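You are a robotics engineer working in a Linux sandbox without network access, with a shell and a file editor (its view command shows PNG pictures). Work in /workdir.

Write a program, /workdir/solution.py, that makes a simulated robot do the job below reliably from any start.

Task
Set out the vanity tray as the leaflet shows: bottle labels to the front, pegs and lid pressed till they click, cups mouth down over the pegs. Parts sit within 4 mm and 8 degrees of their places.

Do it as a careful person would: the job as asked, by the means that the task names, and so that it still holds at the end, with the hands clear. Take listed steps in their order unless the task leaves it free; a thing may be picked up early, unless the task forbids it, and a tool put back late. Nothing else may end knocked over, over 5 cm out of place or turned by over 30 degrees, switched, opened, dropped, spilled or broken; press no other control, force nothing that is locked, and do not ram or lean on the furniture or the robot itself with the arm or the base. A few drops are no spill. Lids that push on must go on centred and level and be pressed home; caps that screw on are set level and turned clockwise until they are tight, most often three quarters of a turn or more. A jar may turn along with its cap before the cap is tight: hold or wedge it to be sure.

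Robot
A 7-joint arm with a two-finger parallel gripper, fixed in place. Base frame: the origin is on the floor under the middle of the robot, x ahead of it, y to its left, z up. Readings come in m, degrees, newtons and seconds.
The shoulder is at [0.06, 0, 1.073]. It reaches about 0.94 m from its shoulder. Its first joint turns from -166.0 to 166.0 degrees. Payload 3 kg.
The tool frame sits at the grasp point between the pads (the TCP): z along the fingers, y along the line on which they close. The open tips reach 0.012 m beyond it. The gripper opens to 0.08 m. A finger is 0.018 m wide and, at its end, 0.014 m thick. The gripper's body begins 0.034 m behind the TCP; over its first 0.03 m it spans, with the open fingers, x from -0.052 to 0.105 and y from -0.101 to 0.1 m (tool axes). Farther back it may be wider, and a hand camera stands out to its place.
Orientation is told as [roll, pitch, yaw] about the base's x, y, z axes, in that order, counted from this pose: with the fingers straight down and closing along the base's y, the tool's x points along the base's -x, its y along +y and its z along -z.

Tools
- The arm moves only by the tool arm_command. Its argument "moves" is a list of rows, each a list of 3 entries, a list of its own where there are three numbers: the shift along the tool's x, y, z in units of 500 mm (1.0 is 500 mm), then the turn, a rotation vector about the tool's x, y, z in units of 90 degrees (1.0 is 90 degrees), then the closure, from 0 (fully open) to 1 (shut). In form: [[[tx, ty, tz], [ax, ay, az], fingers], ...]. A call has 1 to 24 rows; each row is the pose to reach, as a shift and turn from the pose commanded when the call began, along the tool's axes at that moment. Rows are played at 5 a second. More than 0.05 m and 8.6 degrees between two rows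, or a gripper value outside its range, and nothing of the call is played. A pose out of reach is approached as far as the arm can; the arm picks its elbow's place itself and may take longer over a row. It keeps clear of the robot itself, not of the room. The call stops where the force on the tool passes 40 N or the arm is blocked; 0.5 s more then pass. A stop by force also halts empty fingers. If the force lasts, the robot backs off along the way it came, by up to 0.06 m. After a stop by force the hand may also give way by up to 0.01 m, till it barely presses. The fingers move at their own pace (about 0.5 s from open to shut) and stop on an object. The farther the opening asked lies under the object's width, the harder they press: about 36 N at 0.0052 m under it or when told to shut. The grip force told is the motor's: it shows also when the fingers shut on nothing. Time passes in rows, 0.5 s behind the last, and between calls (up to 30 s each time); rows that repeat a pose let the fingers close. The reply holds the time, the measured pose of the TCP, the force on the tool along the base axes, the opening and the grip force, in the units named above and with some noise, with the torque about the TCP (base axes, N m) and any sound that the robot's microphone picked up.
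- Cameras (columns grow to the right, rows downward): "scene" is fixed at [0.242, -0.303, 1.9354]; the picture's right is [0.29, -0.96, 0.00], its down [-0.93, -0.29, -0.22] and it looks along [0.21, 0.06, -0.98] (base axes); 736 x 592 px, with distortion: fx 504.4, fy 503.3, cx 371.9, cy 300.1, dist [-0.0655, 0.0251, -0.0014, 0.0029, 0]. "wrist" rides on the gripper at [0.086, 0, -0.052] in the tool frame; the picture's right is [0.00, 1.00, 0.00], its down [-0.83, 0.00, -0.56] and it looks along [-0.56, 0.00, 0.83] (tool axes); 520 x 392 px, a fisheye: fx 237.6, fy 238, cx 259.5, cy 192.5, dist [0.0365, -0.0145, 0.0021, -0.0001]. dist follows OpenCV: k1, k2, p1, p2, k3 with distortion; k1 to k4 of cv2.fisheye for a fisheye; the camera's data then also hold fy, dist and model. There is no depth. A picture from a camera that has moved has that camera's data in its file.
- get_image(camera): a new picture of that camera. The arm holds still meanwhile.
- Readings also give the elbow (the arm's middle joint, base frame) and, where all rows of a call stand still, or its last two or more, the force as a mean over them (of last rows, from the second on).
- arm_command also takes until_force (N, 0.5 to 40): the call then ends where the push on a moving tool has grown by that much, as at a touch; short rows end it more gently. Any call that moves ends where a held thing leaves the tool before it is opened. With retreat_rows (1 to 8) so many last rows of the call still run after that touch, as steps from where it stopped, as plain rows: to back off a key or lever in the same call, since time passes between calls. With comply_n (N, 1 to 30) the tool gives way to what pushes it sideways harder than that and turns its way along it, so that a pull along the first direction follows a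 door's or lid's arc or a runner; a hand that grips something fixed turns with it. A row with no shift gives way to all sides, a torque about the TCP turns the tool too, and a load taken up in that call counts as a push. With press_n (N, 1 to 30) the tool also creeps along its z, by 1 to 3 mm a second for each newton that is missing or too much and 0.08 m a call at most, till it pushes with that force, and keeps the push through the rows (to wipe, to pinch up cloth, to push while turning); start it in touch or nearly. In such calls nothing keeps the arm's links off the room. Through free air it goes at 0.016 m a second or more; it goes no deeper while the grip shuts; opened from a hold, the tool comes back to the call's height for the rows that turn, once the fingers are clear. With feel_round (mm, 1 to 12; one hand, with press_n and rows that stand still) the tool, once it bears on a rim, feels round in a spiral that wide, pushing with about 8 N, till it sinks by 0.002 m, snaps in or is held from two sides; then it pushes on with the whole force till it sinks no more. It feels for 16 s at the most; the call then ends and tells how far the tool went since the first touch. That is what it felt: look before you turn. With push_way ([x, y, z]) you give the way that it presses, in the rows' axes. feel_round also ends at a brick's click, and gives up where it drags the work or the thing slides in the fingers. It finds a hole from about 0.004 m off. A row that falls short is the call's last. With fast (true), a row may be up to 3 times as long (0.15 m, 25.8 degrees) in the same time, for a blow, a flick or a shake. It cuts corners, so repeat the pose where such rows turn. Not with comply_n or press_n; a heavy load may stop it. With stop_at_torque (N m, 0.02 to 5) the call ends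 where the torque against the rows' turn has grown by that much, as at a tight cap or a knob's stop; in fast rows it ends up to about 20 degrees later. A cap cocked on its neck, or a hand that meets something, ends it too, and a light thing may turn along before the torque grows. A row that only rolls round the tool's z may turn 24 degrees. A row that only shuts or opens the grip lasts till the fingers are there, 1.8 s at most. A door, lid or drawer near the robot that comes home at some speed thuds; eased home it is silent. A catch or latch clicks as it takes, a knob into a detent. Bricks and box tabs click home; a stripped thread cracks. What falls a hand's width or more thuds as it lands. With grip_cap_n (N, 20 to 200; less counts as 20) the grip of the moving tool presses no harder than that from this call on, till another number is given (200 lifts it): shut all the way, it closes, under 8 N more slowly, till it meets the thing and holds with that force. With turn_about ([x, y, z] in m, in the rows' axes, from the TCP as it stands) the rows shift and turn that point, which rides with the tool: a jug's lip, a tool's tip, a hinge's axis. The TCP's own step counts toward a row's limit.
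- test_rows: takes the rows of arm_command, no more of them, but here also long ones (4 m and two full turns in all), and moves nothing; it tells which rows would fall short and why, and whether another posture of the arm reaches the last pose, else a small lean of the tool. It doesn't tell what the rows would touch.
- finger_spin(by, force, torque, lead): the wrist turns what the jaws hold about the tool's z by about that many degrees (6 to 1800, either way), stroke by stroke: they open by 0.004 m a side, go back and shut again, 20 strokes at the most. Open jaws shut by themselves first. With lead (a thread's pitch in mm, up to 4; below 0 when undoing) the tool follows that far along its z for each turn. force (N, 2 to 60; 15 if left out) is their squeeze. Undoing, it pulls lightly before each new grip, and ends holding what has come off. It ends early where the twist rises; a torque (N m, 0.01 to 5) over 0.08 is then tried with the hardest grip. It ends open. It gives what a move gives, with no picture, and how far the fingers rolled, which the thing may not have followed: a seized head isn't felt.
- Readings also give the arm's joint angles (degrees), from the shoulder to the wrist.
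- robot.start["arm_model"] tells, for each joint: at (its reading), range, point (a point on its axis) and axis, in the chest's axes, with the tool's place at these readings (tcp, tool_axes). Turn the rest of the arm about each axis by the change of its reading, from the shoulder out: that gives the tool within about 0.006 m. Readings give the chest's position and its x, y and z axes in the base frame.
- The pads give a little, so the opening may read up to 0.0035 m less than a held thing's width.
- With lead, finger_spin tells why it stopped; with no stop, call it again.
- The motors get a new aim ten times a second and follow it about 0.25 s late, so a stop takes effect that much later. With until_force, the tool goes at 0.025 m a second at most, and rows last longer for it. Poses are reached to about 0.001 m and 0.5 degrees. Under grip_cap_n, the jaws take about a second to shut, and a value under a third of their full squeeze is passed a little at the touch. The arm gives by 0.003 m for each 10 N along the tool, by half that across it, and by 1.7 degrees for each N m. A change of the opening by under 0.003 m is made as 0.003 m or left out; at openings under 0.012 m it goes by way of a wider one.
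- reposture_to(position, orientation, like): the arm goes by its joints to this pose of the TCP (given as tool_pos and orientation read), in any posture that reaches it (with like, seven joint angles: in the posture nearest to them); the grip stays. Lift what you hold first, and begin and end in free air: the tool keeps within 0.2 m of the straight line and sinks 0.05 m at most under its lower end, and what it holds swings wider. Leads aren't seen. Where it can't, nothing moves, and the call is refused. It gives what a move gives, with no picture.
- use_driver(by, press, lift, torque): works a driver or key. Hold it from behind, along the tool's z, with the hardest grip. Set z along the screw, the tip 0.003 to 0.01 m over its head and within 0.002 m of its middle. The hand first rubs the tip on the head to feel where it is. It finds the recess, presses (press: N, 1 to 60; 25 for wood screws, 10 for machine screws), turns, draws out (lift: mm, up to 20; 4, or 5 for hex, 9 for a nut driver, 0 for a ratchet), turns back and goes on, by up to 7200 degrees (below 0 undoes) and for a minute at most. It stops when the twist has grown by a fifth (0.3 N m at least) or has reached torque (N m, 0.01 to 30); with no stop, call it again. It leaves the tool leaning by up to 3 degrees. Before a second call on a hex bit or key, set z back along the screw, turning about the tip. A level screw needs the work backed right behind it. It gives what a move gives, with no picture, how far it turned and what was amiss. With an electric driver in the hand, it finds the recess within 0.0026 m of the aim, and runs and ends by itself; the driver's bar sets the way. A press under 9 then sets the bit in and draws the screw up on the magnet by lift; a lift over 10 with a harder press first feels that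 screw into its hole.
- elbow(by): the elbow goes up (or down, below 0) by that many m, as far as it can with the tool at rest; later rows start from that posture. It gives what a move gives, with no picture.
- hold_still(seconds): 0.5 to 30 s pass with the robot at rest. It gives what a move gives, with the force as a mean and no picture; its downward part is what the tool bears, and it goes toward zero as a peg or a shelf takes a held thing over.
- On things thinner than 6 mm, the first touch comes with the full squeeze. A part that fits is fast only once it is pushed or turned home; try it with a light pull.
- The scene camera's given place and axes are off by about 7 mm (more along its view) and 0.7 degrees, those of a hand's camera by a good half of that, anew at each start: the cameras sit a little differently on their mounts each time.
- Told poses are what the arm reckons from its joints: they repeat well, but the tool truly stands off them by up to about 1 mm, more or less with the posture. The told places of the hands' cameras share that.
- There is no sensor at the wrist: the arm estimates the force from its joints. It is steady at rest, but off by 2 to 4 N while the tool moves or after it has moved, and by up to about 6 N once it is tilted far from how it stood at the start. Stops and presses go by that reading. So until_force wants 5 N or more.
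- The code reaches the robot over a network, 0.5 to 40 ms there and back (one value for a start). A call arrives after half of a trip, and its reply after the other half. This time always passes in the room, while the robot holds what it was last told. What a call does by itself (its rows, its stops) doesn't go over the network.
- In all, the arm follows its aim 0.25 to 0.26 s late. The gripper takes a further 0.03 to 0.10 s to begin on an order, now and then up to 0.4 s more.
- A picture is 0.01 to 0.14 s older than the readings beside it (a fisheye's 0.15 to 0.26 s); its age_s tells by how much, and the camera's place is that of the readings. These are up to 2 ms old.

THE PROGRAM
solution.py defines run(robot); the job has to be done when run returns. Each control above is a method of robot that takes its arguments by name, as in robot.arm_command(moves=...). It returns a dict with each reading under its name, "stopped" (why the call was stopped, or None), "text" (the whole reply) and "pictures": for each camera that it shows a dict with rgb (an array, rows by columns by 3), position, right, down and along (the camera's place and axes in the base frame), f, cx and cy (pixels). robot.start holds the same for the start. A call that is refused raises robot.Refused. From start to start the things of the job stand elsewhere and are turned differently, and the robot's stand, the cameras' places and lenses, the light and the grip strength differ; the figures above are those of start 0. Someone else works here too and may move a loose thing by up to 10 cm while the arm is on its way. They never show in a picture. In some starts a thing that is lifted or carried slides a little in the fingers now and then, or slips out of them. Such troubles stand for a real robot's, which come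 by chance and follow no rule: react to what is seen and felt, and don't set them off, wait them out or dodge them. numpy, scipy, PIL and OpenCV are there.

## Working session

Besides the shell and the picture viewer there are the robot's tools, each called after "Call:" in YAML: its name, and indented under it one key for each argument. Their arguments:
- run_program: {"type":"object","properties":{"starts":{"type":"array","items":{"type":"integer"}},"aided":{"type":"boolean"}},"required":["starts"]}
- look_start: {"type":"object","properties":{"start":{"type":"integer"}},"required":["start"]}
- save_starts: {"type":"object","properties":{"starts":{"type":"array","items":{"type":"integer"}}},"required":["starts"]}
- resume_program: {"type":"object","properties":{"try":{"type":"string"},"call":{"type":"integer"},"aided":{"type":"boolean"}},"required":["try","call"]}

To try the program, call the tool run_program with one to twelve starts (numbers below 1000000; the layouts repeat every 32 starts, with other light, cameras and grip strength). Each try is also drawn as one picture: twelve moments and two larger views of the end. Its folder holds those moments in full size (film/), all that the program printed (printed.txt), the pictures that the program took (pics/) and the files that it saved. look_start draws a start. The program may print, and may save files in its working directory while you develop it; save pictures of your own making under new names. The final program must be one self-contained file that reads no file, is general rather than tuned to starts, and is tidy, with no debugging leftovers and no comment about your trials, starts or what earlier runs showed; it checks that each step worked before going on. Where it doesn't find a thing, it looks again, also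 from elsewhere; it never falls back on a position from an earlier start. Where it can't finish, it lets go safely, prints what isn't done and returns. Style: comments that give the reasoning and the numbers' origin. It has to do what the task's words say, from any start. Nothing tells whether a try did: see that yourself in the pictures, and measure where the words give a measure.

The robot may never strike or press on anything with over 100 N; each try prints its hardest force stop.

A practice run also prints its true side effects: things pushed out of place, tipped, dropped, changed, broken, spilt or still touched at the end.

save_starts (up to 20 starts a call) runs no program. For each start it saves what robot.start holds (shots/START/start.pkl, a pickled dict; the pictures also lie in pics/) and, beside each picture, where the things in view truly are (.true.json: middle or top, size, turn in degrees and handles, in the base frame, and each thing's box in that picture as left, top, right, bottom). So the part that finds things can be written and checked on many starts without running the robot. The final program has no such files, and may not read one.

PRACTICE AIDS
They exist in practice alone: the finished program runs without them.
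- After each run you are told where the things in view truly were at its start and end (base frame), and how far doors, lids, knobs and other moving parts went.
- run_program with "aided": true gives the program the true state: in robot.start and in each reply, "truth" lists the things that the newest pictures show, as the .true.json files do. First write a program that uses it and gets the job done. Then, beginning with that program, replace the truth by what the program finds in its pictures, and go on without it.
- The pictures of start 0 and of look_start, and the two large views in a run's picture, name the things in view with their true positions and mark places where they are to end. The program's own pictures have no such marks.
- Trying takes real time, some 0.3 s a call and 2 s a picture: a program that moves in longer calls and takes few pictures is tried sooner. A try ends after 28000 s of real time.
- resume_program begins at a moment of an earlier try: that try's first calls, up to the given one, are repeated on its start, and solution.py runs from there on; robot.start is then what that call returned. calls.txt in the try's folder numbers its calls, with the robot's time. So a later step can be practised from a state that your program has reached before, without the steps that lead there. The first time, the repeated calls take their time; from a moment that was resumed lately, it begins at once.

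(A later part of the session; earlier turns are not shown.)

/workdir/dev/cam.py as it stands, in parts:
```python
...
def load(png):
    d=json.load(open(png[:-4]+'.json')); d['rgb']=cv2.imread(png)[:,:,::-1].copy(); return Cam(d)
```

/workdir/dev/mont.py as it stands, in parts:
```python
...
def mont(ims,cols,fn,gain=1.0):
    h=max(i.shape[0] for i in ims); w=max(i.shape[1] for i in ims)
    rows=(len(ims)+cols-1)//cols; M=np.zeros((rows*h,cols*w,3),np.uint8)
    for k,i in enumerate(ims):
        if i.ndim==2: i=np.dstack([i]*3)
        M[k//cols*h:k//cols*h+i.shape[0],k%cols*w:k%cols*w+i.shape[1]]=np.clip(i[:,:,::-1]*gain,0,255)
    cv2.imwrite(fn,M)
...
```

```bash
cd /workdir; cat src/f_plan.py src/g_job.py src/z_run.py dev/hook.py dev/build.sh dev/common.py
```

```text
# ----------------------------------------------------------------------------------------------
# Keeping clear of things
# ----------------------------------------------------------------------------------------------

HAND_SKIN = hand_shape(spare=3).skin(11 * MM)


class Terrain:
    """The height of whatever stands on the counter. The hand only ever goes up and down between
    things, so a pose is free, with the whole way down to it, if the hand stays over this surface."""

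    CELL = 2 * MM
    ORIGIN = np.array([-0.4, -1.2])
    MARGINS = (2, 4, 8, 14, 24)     # mm to the side

    def __init__(self, things, floor):
        self.height = np.full((900, 1200), floor, np.float32)
        for shape, T in things:
            corners = transform(T, shape.corners())
            (i0, j0), (i1, j1) = self.cells(corners.min(0) - 2 * MM), self.cells(corners.max(0) + 4 * MM)
            i, j = np.mgrid[i0:i1, j0:j1]
            top = corners[:, 2].max() + 0.01
            sky = np.stack([i * self.CELL + self.ORIGIN[0], j * self.CELL + self.ORIGIN[1],
                            np.full(i.shape, top)], -1).reshape(-1, 3)
            drop = shape.entry(transform(inverse(T), sky), transform(inverse(T), sky - UP), 0.5 * MM)
            self.height[i0:i1, j0:j1] = np.maximum(self.height[i0:i1, j0:j1], top - drop.reshape(i.shape))
        self.widened = {}

    def cells(self, points):
        index = np.rint((points[..., :2] - self.ORIGIN) / self.CELL).astype(int)
        return index[..., 0].clip(0, 899), index[..., 1].clip(0, 1199)

    def headroom(self, points, margin):
        """For each set of points: how far it is above everything within margin (mm) of it."""
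        if margin not in self.widened:
            disc = cv2.getStructuringElement(cv2.MORPH_ELLIPSE, (margin + 1, margin + 1))
            self.widened[margin] = cv2.dilate(self.height, disc)
        return (points[..., 2] - self.widened[margin][self.cells(points)]).min(-1)

    def margin(self, points):
        """For each set of points: the widest of the margins (mm) that it keeps, or 0."""
        kept, free = np.zeros(len(points)), np.arange(len(points))
        for margin in self.MARGINS:
            free = free[self.headroom(points[free], margin) > 0.5 * MM]
            kept[free] = margin
        return kept


def carried(tools, points):
    """Points of the tool frame, for each of many tool poses."""
    return points @ tools[:, :3, :3].transpose(0, 2, 1) + tools[:, None, :3, 3]


def plan_route(chain, terrain, start, joints, goal, skin):
    """Tool poses from start to goal that keep the skin points over everything, or None.

    The tool swings round the shoulder, so that the first joint does most of the work. Where that
    is out of reach, it is first drawn in to where the arm is most nimble, and turned there."""
    end_joints, reached = chain.solve(goal[None])
    if not reached[0]:
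        return None
    a, b = (np.array([*chain.polar(T[:3, 3]), T[2, 3], *tool_angles(T)]) for T in (start, goal))
    # Of the two ways round, take the one that the last joint's range allows.
    turn = (b[0] - a[0]) - (end_joints[0, 6] - joints[6])
    b[3] = a[3] + turn + wrap(b[3] - a[3] - turn)
    for radius in (None, 0.62, 0.5, 0.7):
        stations = [a, b]
        if radius:
            stations[1:1] = [np.array([s[0], radius, *s[2:]]) for s in (a, b)]
        course = [a]
        for p, q in zip(stations, stations[1:]):
            length = np.hypot((q[0] - p[0]) * max(p[1], q[1]), q[1] - p[1])
            rows = int(max(length / 0.043, np.linalg.norm(q[3:] - p[3:]) / (7.8 * DEG))) + 1
            course += list(np.linspace(p, q, 3 * rows + 1)[1:])     # three checks to a row
        tools = np.array([pose([chain.shoulder[0] + r * np.cos(bearing),
                                chain.shoulder[1] + r * np.sin(bearing), z], tool_axes(*angles))
                          for bearing, r, z, *angles in course])
        short = 0.025 - terrain.headroom(carried(tools, skin), 24)
        for _ in range(3):
            need = np.maximum(tools[:, 2, 3] + short, min(a[2], b[2]))
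            need[[0, -1]] = np.maximum(need[[0, -1]], [a[2], b[2]])
            need = cv2.dilate(need[None], np.ones((1, 7)))[0]
            # Up once and down once, and no higher than it takes.
            tools[:, 2, 3] = np.minimum(np.maximum.accumulate(need),
                                        np.maximum.accumulate(need[::-1])[::-1])
            way, reached = chain.solve(tools)
            short = np.maximum(0.01 - terrain.headroom(chain.wrist_points(way), 24), 0)
            if short.max() < MM:
                break
        if reached[3:].all() and short.max() < MM and np.abs(np.diff(way[3:], axis=0)).max(initial=0) < 0.3:
            return list(tools[::3]) + [goal]
    return None


# ----------------------------------------------------------------------------------------------
# The job
# ----------------------------------------------------------------------------------------------

class Job:
    def __init__(self, robot):
        self.arm = Arm(robot)
        self.counter = COUNTER
        self.tray = None

    def fly(self, position, yaw, tilt):
        """Goes to a viewpoint high over everything and takes a picture; yaw counts from the bearing."""
        arm = self.arm
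        bearing, radius = arm.chain.polar(np.array(position))
        for radius in np.clip(radius, 0.40, 0.74) + np.array([0, -0.05, 0.05, -0.1, 0.1, -0.16]):
            place = arm.chain.shoulder[:2] + radius * np.array([np.cos(bearing), np.sin(bearing)])
            goal = pose([*place, position[2]], tool_axes(bearing + yaw, tilt))
            route = plan_route(arm.chain, Terrain([], self.counter), arm.tool, arm.joints, goal, HAND_SKIN)
            if route:
                arm.follow(route)
                arm.tidy_elbow()
                break
        return arm.look()

    def find_tray(self):
        self.arm.follow([shifted(self.arm.tool, (1.12 - self.arm.tool[2, 3]) * UP)])
        for bearing in np.radians([20, -20, 55, -55, 0]):
            view = self.fly((0.06 + 0.52 * np.cos(bearing), 0.52 * np.sin(bearing), 1.14), 0, -10 * DEG)
            search = Search([view], upright(0.5 * np.cos(bearing), 0.5 * np.sin(bearing), self.counter, bearing), (1.0, 1.2), 5 * MM)
            for T in search.candidates(TRAY, 3):
                T, fit = fit_pose(TRAY.shape, T, [view], [0.01, 0.01, 0.01, 0.01, 0.01, 0.05], (5, 3, 2))
                if fit.support > 0.6 and fit.count > 250:
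                    self.tray = upright(*T[:2, 3], self.counter, yaw_of(T))
                    return view
        raise Trouble("the tray is nowhere to be seen")

    def calibrate(self, views):
        """Finds how the hand camera really sits, and the tray, from pictures taken all round it."""
        def placing(step):
            error = pose(step[:3], rotation(step[3:6]))
            tray = nudged(start, step[6:], pose(start[:3, 3]))
            return [(view, view.told @ error, tray) for view in views]

        start = self.tray
        # The mount is off by about 4 mm and 0.4 degrees; the tray lies flat on the counter.
        sigma = [5 * MM] * 3 + [0.5 * DEG] * 3 + [0.01, 0.01, 2 * MM, 0.05 * DEG, 0.05 * DEG, 2 * DEG]
        fit = fit_edges(TRAY.shape, placing, sigma, (12, 9, 6, 4, 3, 2, 2))
        self.arm.mount_error = pose(fit.step[:3], rotation(fit.step[3:6]))
        self.tray = placing(fit.step)[0][2]
        self.counter = self.tray[2, 3]
        for view in views:
            view.camera = view.told @ self.arm.mount_error
        print(fit, self.tray[:3, 3], yaw_of(self.tray) / DEG)
        return fit

    def survey(self):
        views = [self.find_tray()]
        over = transform(self.tray, (0, -0.04, 0.29))
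        views += [self.fly(over, yaw * DEG, tilt * DEG) for yaw, tilt in ((-85, 0), (0, 18), (0, -25), (90, 0), (175, 0))]
        self.calibrate(views)
        for x, y, yaw, tilt in [(0.44, 0, 175, -22), (0.22, 0.02, 175, -22), (-0.2, 0.1, 175, -22), (-0.42, 0.08, 175, -22),
                                (-0.44, -0.12, 0, -15), (-0.22, -0.16, 0, -15), (0.2, -0.16, 0, -15), (0.44, -0.14, 0, -15)]:
            views.append(self.fly(transform(self.tray, (x, y, 0.34)), yaw * DEG, tilt * DEG))
        return views


def run(robot):
    job = Job(robot)
    job.survey()


# ---- development logging (never in the final file)
import pickle as _pickle, traceback as _tb
_LOG = {"pics": [], "calls": [], "notes": []}
class _Spy:
    def __init__(s, r): s.r = r; s.start = r.start; s.Refused = r.Refused
    def __getattr__(s, n):
        def call(**kw):
            out = getattr(s.r, n)(**kw)
            if n == "get_image":
                _LOG["pics"].append(dict(width=_JOB[0].arm.width if _JOB else None, truth=out.get("truth"), call=len(_LOG["calls"]) + 1, camera=kw["camera"]))
            _LOG["calls"].append((n, kw, {k: v for k, v in out.items() if k not in ("pictures", "truth")}))
            return out
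        return call
_JOB = []
_init = Job.__init__
def _init2(self, *a, **k):
    _JOB.append(self); _init(self, *a, **k)
Job.__init__ = _init2
_run = run
def run(robot):
    np.set_printoptions(precision=4, suppress=True, linewidth=200)
    try:
        _run(_Spy(robot))
    except Exception:
        print(_tb.format_exc()); raise
    finally:
        j = _JOB[0]
        _LOG.update(mount=j.arm.mount, mount_error=j.arm.mount_error, tray=j.tray, counter=j.counter, start={k: v for k, v in robot.start.items() if k != "pictures"})
        _pickle.dump(_LOG, open("log.pkl", "wb"))
#!/bin/bash
cd /workdir; cat src/[a-z]_*.py > solution.py
if [ "$1" != final ]; then cat dev/hook.py >> solution.py; fi
python3 -c "import ast;ast.parse(open('solution.py').read())"
import sys,glob,pickle,json,os,time
sys.path.insert(0,'/workdir/dev')
for f in sorted(glob.glob('/workdir/src/[a-y]_*.py')):
    exec(compile(open(f).read(),f,'exec'),globals())
from mont import *
np.set_printoptions(precision=4,suppress=True,linewidth=170)
def overlay(view,items,s=4,box=None,gain=1.3,size=None,others=()):
    pts=[view.visible_edges(sh,T,others)[1] for sh,T in items]
    allp=np.vstack(pts)
    if box is None:
        if len(allp)==0: return np.zeros((10,10,3),np.uint8)
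        lo,hi=allp.min(0)-8,allp.max(0)+8; c=(lo+hi)/2; w,h=hi-lo
        if size: s=size/max(w,h); w=h=max(w,h)
    else: c=np.array(box[:2]); w,h=box[2:]
    im=crop(np.clip(view.rgb*gain,0,255).astype(np.uint8),c[0],c[1],w,h,s)
    cols=[(255,0,0),(0,255,0),(0,80,255),(255,0,255),(255,255,0),(0,255,255)]
    for k,p in enumerate(pts):
        for u in (p-(c-[w/2,h/2]))*s: cv2.circle(im,(int(u[0]*16),int(u[1]*16)),16 if s>1.6 else 8,cols[k%6],-1,cv2.LINE_AA,4)
    return im
def ortho(view,T,xr,yr,z,s):
    X,Y=np.meshgrid(np.arange(xr[0],xr[1],1/s),np.arange(yr[1],yr[0],-1/s))
    px,ok=view.project(transform(T,np.stack([X,Y,0*X+z],-1)*MM))
    return view.sample(px,view.rgb,cv2.INTER_CUBIC)*ok[...,None]
def fit_shape(builder,par,T,views,reaches=(5,4,3,2,2),fixed=(),psig=(4,4,0,0,0,5),others=()):
    keys=[k for k in par if k not in fixed]; par=dict(par)
    sig=np.concatenate([np.array(psig)*np.array([MM]*3+[DEG]*3),np.full(len(keys),3.0)])+1e-9
    for reach in reaches:
        sh=builder(**par); M=[]
        for v in views:
            eye=transform(inverse(T),v.eye); P,tn,ho=sh.edges(eye); k=~sh.hides(eye,P,-0.4*MM); k[k]=v.clear(transform(T,P[k]),others)
            _,px,nr,ho=v.visible_edges(sh,T,others); o,s=v.steps(px,nr,ho,reach); M.append((v,eye,k,nr,(px*nr).sum(1)+o,s))
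        def res(z):
            d=z*sig; s2=builder(**{**par,**{k:par[k]+d[6+i] for i,k in enumerate(keys)}}); T2=nudged(T,d[:6],pose(T[:3,3]))
            return np.concatenate([(v.project(transform(T2,s2.edges(eye)[0][k]))[0]*nr).sum(1)-f for v,eye,k,nr,f,s in M])
        z=np.zeros(len(sig)); r=res(z); J=[]
        for e in np.eye(len(z)):
            try: J.append((res(2e-3*e)-r)/2e-3)
            except Exception: J.append((res(-2e-3*e)-r)/-2e-3)
        J=np.stack(J,1); w0=np.concatenate([m[5] for m in M])
        for k in np.geomspace(reach*.6,0.5,6):
            w=w0/(1+((r+J@z)/k)**2)**2; H=J.T@(J*w[:,None])+np.eye(len(z)); z=-np.linalg.solve(H,J.T@(w*r))
        d=z*sig; T=nudged(T,d[:6],pose(T[:3,3]))
        for i,k in enumerate(keys): par[k]+=d[6+i]
    sd=np.sqrt(np.diag(np.linalg.inv(H)))*sig
    print('  pos',T[:3,3],round(yaw_of(T)/DEG,1),' '.join(f'{k}={par[k]:.1f}({sd[6+i]:.1f})' for i,k in enumerate(keys)),'support %.2f'%((w0*(abs(r+J@z)<.8)).mean()))
    return par,T
```

```bash
cd /workdir; cat dev/mont.py dev/t3.py dev/t4.py dev/t5.py; ls runs/007_start0 runs/007_start0/pics; ls shots/0 shots/0/pics; python3 -c "
import json;d=json.load(open('shots/0/pics/000_scene.true.json'));print(json.dumps(d)[:3000])"
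```

```text
import numpy as np, cv2
def mont(ims,cols,fn,gain=1.0):
    h=max(i.shape[0] for i in ims); w=max(i.shape[1] for i in ims)
    rows=(len(ims)+cols-1)//cols; M=np.zeros((rows*h,cols*w,3),np.uint8)
    for k,i in enumerate(ims):
        if i.ndim==2: i=np.dstack([i]*3)
        M[k//cols*h:k//cols*h+i.shape[0],k%cols*w:k%cols*w+i.shape[1]]=np.clip(i[:,:,::-1]*gain,0,255)
    cv2.imwrite(fn,M)
def crop(im,cx,cy,w,h,s):
    M=np.float32([[s,0,-(cx-w/2)*s],[0,s,-(cy-h/2)*s]])
    return cv2.warpAffine(im,M,(int(w*s),int(h*s)),flags=cv2.INTER_CUBIC)
exec(open('/workdir/dev/common.py').read())
L=pickle.load(open('runs/005_start0/log.pkl','rb')); D,TT=pickle.load(open('tmp/cal0.pkl','rb'))
V={k:[View(p) for p,_ in L[k]] for k in L}
for k in V:
    for v in V[k]: v.camera=v.told@D
ims=[]
def go(name,b,par,T,views,show=2,**kw):
    print(name); par,T=fit_shape(b,par,T,views,**kw)
    for v in views[:show]: ims.append(overlay(v,[(b(**par),T)],size=370))
    return T
def peg(r,h,c,z0): return Shape().lathe([(r,z0),(r,h-c),(r-c,h)],[(r,h-c),(r-c,h)])
go('peg',peg,dict(r=7,h=80,c=2,z0=22),upright(0.492,-0.664,0.74),V['pegs'],fixed=('z0',),show=1)
go('peg',peg,dict(r=7,h=80,c=2,z0=22),upright(0.542,-0.667,0.74),V['pegs'][1:],fixed=('z0',),show=1)
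def box(l,w,h): return Shape().box(l,w,h)
go('holder',box,dict(l=100,w=40,h=18),upright(0.517,-0.6655,0.74,-3*DEG),V['pegs'][1:]+V['pegs'][:1],show=1,reaches=(9,7,5,3,2))
def lid(r,h,k,t,z): return Shape().lathe([(r,z),(r,h),(k,h),(k,t)],[(r,h),(r,z),(k,t)])
p=V['lid']; 
import cam
def tri(views,pix):
    A=[];B=[]
    for v,u in zip(views,pix):
        from scipy.optimize import least_squares
    f=lambda X:np.concatenate([v.project(X[None])[0][0]-u for v,u in zip(views,pix)])
    return least_squares(f,np.array([.4,-.4,.75])).x
X=tri(V['lid'],[(175+(1275-1122)/2.2,80+153/2.2),(175+189/2.2,80+(561-374)/2.2)]); print(X)
go('lid',lid,dict(r=24,h=(X[2]-.74)*1000,k=7,t=26,z=(X[2]-.74)*1000-3),upright(X[0],X[1],0.74),V['lid']+V['blue'][:1]+V['white'][:1])
def cup(r0,r1,h,rs,zs): return Shape().lathe([(r0,3),(r1,h)],[(r1,h),(rs,zs)])
go('cup',cup,dict(r0=33.5,r1=26,h=85,rs=33,zs=10),upright(0.647,-0.588,0.74),V['cup'])
def bottle(r,s,n,c,h): return Shape().lathe([(r,0),(r,s),(c,n),(c,h)],[(r,0.5),(r,s),(c,h)])
go('bottle',bottle,dict(r=14,s=60,n=66,c=10.5,h=83),upright(0.403,-0.399,0.74),V['blue'],fixed=('n',))
go('pink',box,dict(l=40,w=16,h=100),upright(0.351,-0.246,0.74,107*DEG),V['pink'],show=0)
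def caddy(l,w,h,fx,fy,fl,fw,bx,by,bl,bw,cw):
    s=Shape().box(l,w,h)
    for x in(-fx,fx): s.outline(rectangle(fl,fw,h,x,fy),hollow=True)
    for x in(-bx,bx): s.outline(rectangle(bl,bw,h,x,by),hollow=True)
    return s.outline(rectangle(bl,cw,h,0,by),hollow=True)
go('caddy',caddy,dict(l=100,w=58,h=62,fx=23,fy=-13,fl=43,fw=19,bx=32,by=13,bl=29,bw=20,cw=16),upright(0.399,0.023,0.74,1*DEG),V['caddy'],show=3)
def dish(l,w,h,a,b): return Shape().box(l,w,h,spare=6).outline(rectangle(a,b,h),spare=4,hollow=True)
go('dish',dish,dict(l=82,w=56,h=22,a=66,b=42),upright(0.56,0.312,0.74,-91*DEG),V['dish']+V['kits'][2:],show=1)
def disp(r,s,c,c0,c1,hr,h0,h): return Shape().lathe([(r,0),(r,s),(r-3,s+10),(c,c0),(c,c1),(4,c1),(4,h0),(hr,h0),(hr,h)],[(r,1),(c,c1),(hr,h),(hr,h0)])
go('disp',disp,dict(r=29,s=115,c=15,c0=138,c1=155,hr=11,h0=176,h=191),upright(0.822+0.004*-0.616,-0.07+0.004*0.788,0.74,38*DEG),V['disp'],fixed=('s',))
def jar(r,h,ri): return Shape().lathe([(r,0),(r,h)],[(r,0),(r,h)]).ring(ri,h,hollow=True)
go('jar',jar,dict(r=24,h=56,ri=21),upright(0.49,-0.753,0.74),V['pegs'][::-1]+V['cup'][1:],show=2)
mont(ims,4,'tmp/a.png')
exec(open('/workdir/dev/common.py').read())
L=pickle.load(open('runs/005_start0/log.pkl','rb')); D,TT=pickle.load(open('tmp/cal0.pkl','rb'))
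V={k:[View(p) for p,_ in L[k]] for k in L}
import cam
def lv(f):
    d=json.load(open(f[:-4]+'.json')); d['rgb']=cv2.imread(f)[:,:,::-1].copy(); return View(d)
V['x']=[lv(f'runs/004_start0/pics/{n:03d}_wrist.png') for n in (2,5,29,31,34,41,43)]
for k in V:
    for v in V[k]: v.camera=v.told@D
ims=[]
def go(name,b,par,T,views,show=2,**kw):
    print(name); par,T=fit_shape(b,par,T,views,**kw)
    for v in views[:show]: ims.append(overlay(v,[(b(**par),T)],size=500))
    return T
def rack(l,w,h,x1,x2,a,b):
    s=Shape().box(l,w,h,spare=5)
    for x in (x1,x2): s.outline(rectangle(a,b,h,x,0),hollow=True)
    return s
go('rack',rack,dict(l=318,w=46,h=30,x1=-40,x2=12,a=43,b=19),upright(0.491,0.161,0.74),[V['x'][5],V['x'][3],V['x'][6]]+V['sign']+V['kits']+V['caddy'][1:2],reaches=(10,8,6,4,3,2,2),show=2)
def leaf(w,d,h,z):
    c=np.array([[-w/2,0,z],[w/2,0,z],[w/2,d,h],[-w/2,d,h]])
    return Shape().solid(c,c+[0,2,-1]).outline(c)
go('leaf',leaf,dict(w=420,d=165,h=245,z=4),upright(0.752,-0.369,0.74,-80*DEG),[V['x'][1],V['x'][0],V['x'][2],V['x'][4]]+V['tray'][:3]+V['tray'][5:6],reaches=(12,10,8,6,4,3,2,2),show=3,psig=(10,10,0,0,0,5))
def box(l,w,h): return Shape().box(l,w,h,spare=5)
go('soap',box,dict(l=54,w=34,h=20),upright(0.325,-0.077,0.74,82*DEG),V['caddy'][2:]+V['pink']+V['x'][5:6],show=1)
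mont(ims,3,'tmp/a.png')
exec(open('/workdir/dev/common.py').read())
ims=[]
for i in range(22):
    s=pickle.load(open(f'shots/{i}/start.pkl','rb')); v=View(s['pictures']['scene'])
    t=time.time()
    S=Search([v],upright(0.55,0.1,COUNTER),(1.0,1.5),0.005)
    out=[]
    for T in S.candidates(TRAY,2):
        T,f=fit_pose(TRAY.shape,T,[v],[.01,.01,.01,0,0,.05],(4,3,2)); out.append((f.support,T))
    sup,T=max(out,key=lambda a:a[0])
    th=json.load(open(f'shots/{i}/pics/000_scene.true.json'))['things']
    P=transform(inverse(T),[x['centre'] for x in th])
    print(i,round(sup,2),T[:3,3],round(yaw_of(T)/DEG),'robot',transform(inverse(T),[0.06,0,0.74])[:2],'ext',P.min(0)[:2],P.max(0)[:2],round(time.time()-t,1))
runs/007_start0:
calls.txt
film
film.png
log.pkl
pics
printed.txt
solution.py

runs/007_start0/pics:
000_scene.json
000_scene.png
000_wrist.json
000_wrist.png
006_wrist.json
006_wrist.png
009_wrist.json
009_wrist.png
011_wrist.json
011_wrist.png
014_wrist.json
014_wrist.png
016_wrist.json
016_wrist.png
019_wrist.json
019_wrist.png
021_wrist.json
021_wrist.png
024_wrist.json
024_wrist.png
026_wrist.json
026_wrist.png
029_wrist.json
029_wrist.png
034_wrist.json
034_wrist.png
036_wrist.json
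036_wrist.png
040_wrist.json
040_wrist.png
042_wrist.json
042_wrist.png
shots/0:
pics
start.pkl

shots/0/pics:
000_scene.json
000_scene.png
000_scene.true.json
000_wrist.json
000_wrist.png
000_wrist.true.json
{"time_s": 0.0, "things": [{"name": "hand wash dispenser", "centre": [0.822, -0.07, 0.835], "size": [0.058, 0.066, 0.191], "yaw": 38.0, "tilt": 0, "foot_top_z": [0.74, 0.931], "box": [327, 121, 354, 177]}, {"name": "amenity caddy", "centre": [0.399, 0.023, 0.771], "size": [0.1, 0.058, 0.062], "yaw": 1.0, "tilt": 0, "foot_top_z": [0.74, 0.802], "box": [232, 281, 273, 332]}, {"name": "shower cap carton", "centre": [0.369, 0.271, 0.79], "size": [0.04, 0.016, 0.1], "yaw": -90.0, "tilt": 0, "foot_top_z": [0.74, 0.84], "box": [130, 277, 166, 298]}, {"name": "cotton bud carton", "centre": [0.351, -0.246, 0.79], "size": [0.04, 0.016, 0.1], "yaw": 107.0, "tilt": 0, "foot_top_z": [0.74, 0.84], "box": [346, 352, 365, 364]}, {"name": "teal dental kit", "centre": [0.62, 0.16, 0.84], "size": [0.026, 0.017, 0.19], "yaw": 0.0, "tilt": 0, "foot_top_z": [0.745, 0.935], "box": [205, 172, 236, 213]}, {"name": "comb carton", "centre": [0.58, 0.16, 0.82], "size": [0.026, 0.013, 0.15], "yaw": 0.0, "tilt": 0, "foot_top_z": [0.745, 0.895], "box": [205, 197, 229, 228]}, {"name": "orange dental kit", "centre": [0.546, 0.16, 0.84], "size": [0.026, 0.017, 0.19], "yaw": 0.0, "tilt": 0, "foot_top_z": [0.745, 0.935], "box": [193, 202, 225, 241]}, {"name": "welcome sign", "centre": [0.383, 0.159, 0.785], "size": [0.06, 0.003, 0.08], "yaw": 0.0, "tilt": 2, "foot_top_z": [0.745, 0.825], "box": [184, 280, 201, 309]}, {"name": "rinse cup", "centre": [0.461, -0.554, 0.782], "size": [0.07, 0.07, 0.085], "yaw": 105.0, "tilt": 0, "foot_top_z": [0.74, 0.825], "box": [479, 336, 515, 368]}, {"name": "rinse cup",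 "centre": [0.647, -0.588, 0.782], "size": [0.07, 0.07, 0.085], "yaw": -101.0, "tilt": 0, "foot_top_z": [0.74, 0.825], "box": [510, 263, 548, 298]}, {"name": "shampoo miniature", "centre": [0.414, -0.238, 0.781], "size": [0.028, 0.028, 0.083], "yaw": -107.0, "tilt": 0, "foot_top_z": [0.74, 0.823], "box": [354, 324, 367, 340]}, {"name": "conditioner miniature", "centre": [0.308, -0.427, 0.781], "size": [0.028, 0.028, 0.083], "yaw": 100.0, "tilt": 0, "foot_top_z": [0.74, 0.823], "box": [420, 393, 436, 406]}, {"name": "shower gel miniature", "centre": [0.427, -0.67, 0.781], "size": [0.028, 0.028, 0.083], "yaw": 20.0, "tilt": 0, "foot_top_z": [0.74, 0.823], "box": [533, 372, 555, 386]}, {"name": "body lotion miniature", "centre": [0.403, -0.399, 0.781], "size": [0.028, 0.028, 0.083], "yaw": -169.0, "tilt": 0, "foot_top_z": [0.74, 0.823], "box": [419, 348, 434, 364]}, {"name": "china soap dish", "centre": [0.56, 0.312, 0.751], "size": [0.082, 0.056, 0.022], "yaw": -91.0, "tilt": 0, "foot_top_z": [0.74, 0.762], "box": [149, 201, 188, 232]}, {"name": "lavender soap", "centre": [0.324, -0.078, 0.75], "size": [0.054, 0.034, 0.02], "yaw": 82.0, "tilt": 0, "foot_top_z": [0.74, 0.76], "box": [271, 340, 297, 362]}]}
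```

View /workdir/shots/7/pics/000_scene.png

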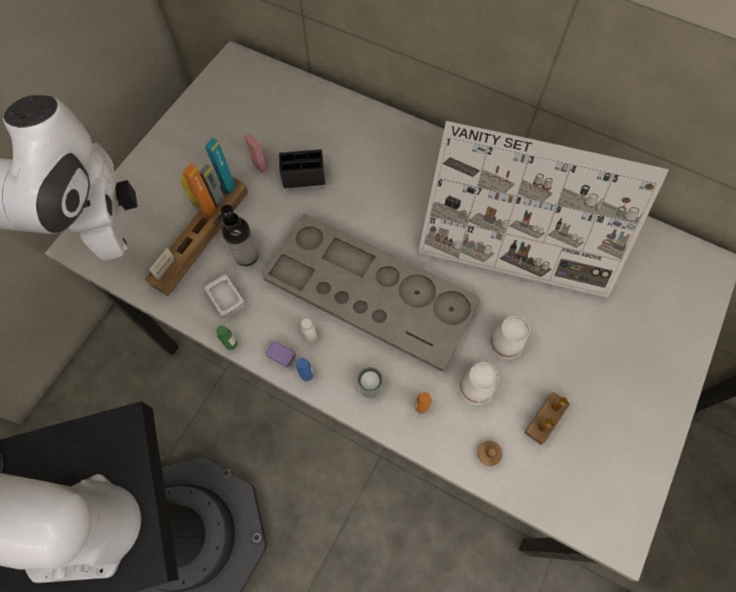

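```bash
cd /workdir; python3 - <<'E'
import sys,glob,cv2,pickle,numpy as np
sys.path.insert(0,'dev')
from mont import *
fs=sorted(glob.glob('runs/007_start7/pics/*_wrist.png'))[1:]
mont([cv2.imread(f)[:,:,::-1] for f in fs],4,'tmp/a.png',1.2)
L=pickle.load(open('runs/007_start7/log.pkl','rb'))
for n,kw,o in L['calls']:
    print(n,len(kw.get('moves',[])),o.get('clock'),o.get('joint angles'),o.get('stopped'))
print(L['start'].keys())
E
```

```text
arm_command 4 1.3 [64.1, -10.7, 2.8, 123.3, 0.6, 67.4, 66.6] None
arm_command 14 4.7 [40.9, -1.0, -20.7, 107.7, -0.3, 83.3, 0.4] None
reposture_to 0 6.1 [40.9, -1.0, -20.7, 107.7, -0.3, 83.2, 0.4] None
get_image 0 None None None
arm_command 16 10.2 [45.4, 22.8, -21.8, 95.4, 9.2, 63.6, 79.3] None
reposture_to 0 11.6 [26.8, 21.3, 0.0, 95.6, -0.1, 63.1, 85.0] None
get_image 0 None None None
arm_command 15 15.2 [16.8, 13.8, 10.5, 112.7, -4.4, 35.7, 3.0] None
get_image 0 None None None
arm_command 9 17.6 [21.1, 42.9, 9.6, 58.8, -5.3, 103.7, 2.8] None
get_image 0 None None None
arm_command 15 21.2 [6.3, 23.5, 23.9, 94.7, -10.3, 64.4, -83.8] None
reposture_to 0 22.6 [26.3, 21.9, 0.5, 94.7, -0.3, 64.1, -89.8] None
get_image 0 None None None
arm_command 14 25.9 [15.5, 21.9, 13.0, 95.3, -5.3, 63.3, -171.6] None
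get_image 0 None None None
arm_command 13 29.3 [0.1, 23.0, 1.1, 93.0, -3.1, 41.8, -172.7] None
get_image 0 None None None
arm_command 7 31.2 [9.4, 23.1, 4.5, 92.8, -5.5, 42.7, -171.6] None
get_image 0 None None None
arm_command 13 34.4 [30.2, 23.9, 17.1, 92.7, -13.3, 42.9, -166.9] None
get_image 0 None None None
arm_command 8 36.6 [40.2, 24.9, 24.9, 92.4, -17.4, 43.9, -164.9] None
reposture_to 0 38.1 [61.5, 22.9, -0.2, 93.0, -2.8, 42.3, -173.4] None
get_image 0 None None None
arm_command 24 43.5 [86.8, 17.7, -21.6, 92.7, 5.8, 85.8, -4.0] None
arm_command 1 44.2 [86.8, 17.7, -21.6, 92.7, 5.8, 85.8, -4.1] None
reposture_to 0 45.5 [69.0, 16.7, -1.0, 92.8, 0.2, 85.6, -0.2] None
get_image 0 None None None
arm_command 9 47.9 [56.1, 1.0, -9.7, 113.7, 0.3, 80.3, 0.0] None
get_image 0 None None None
arm_command 15 51.5 [25.7, 31.7, -27.5, 73.8, 12.3, 93.1, -7.5] None
reposture_to 0 53.0 [6.1, 29.3, -0.2, 73.9, 0.2, 92.4, -0.3] None
get_image 0 None None None
arm_command 7 55.0 [-3.4, 40.9, -4.6, 54.7, 2.7, 99.4, -1.5] None
get_image 0 None None None
dict_keys(['stopped', 'text', 'clock', 'tool_pos', 'orientation', 'ft_force', 'moment', 'width', 'gripper_force', 'joint angles', 'elbow', 'chest position', 'chest axes', 'truth', 'arm_model'])
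```

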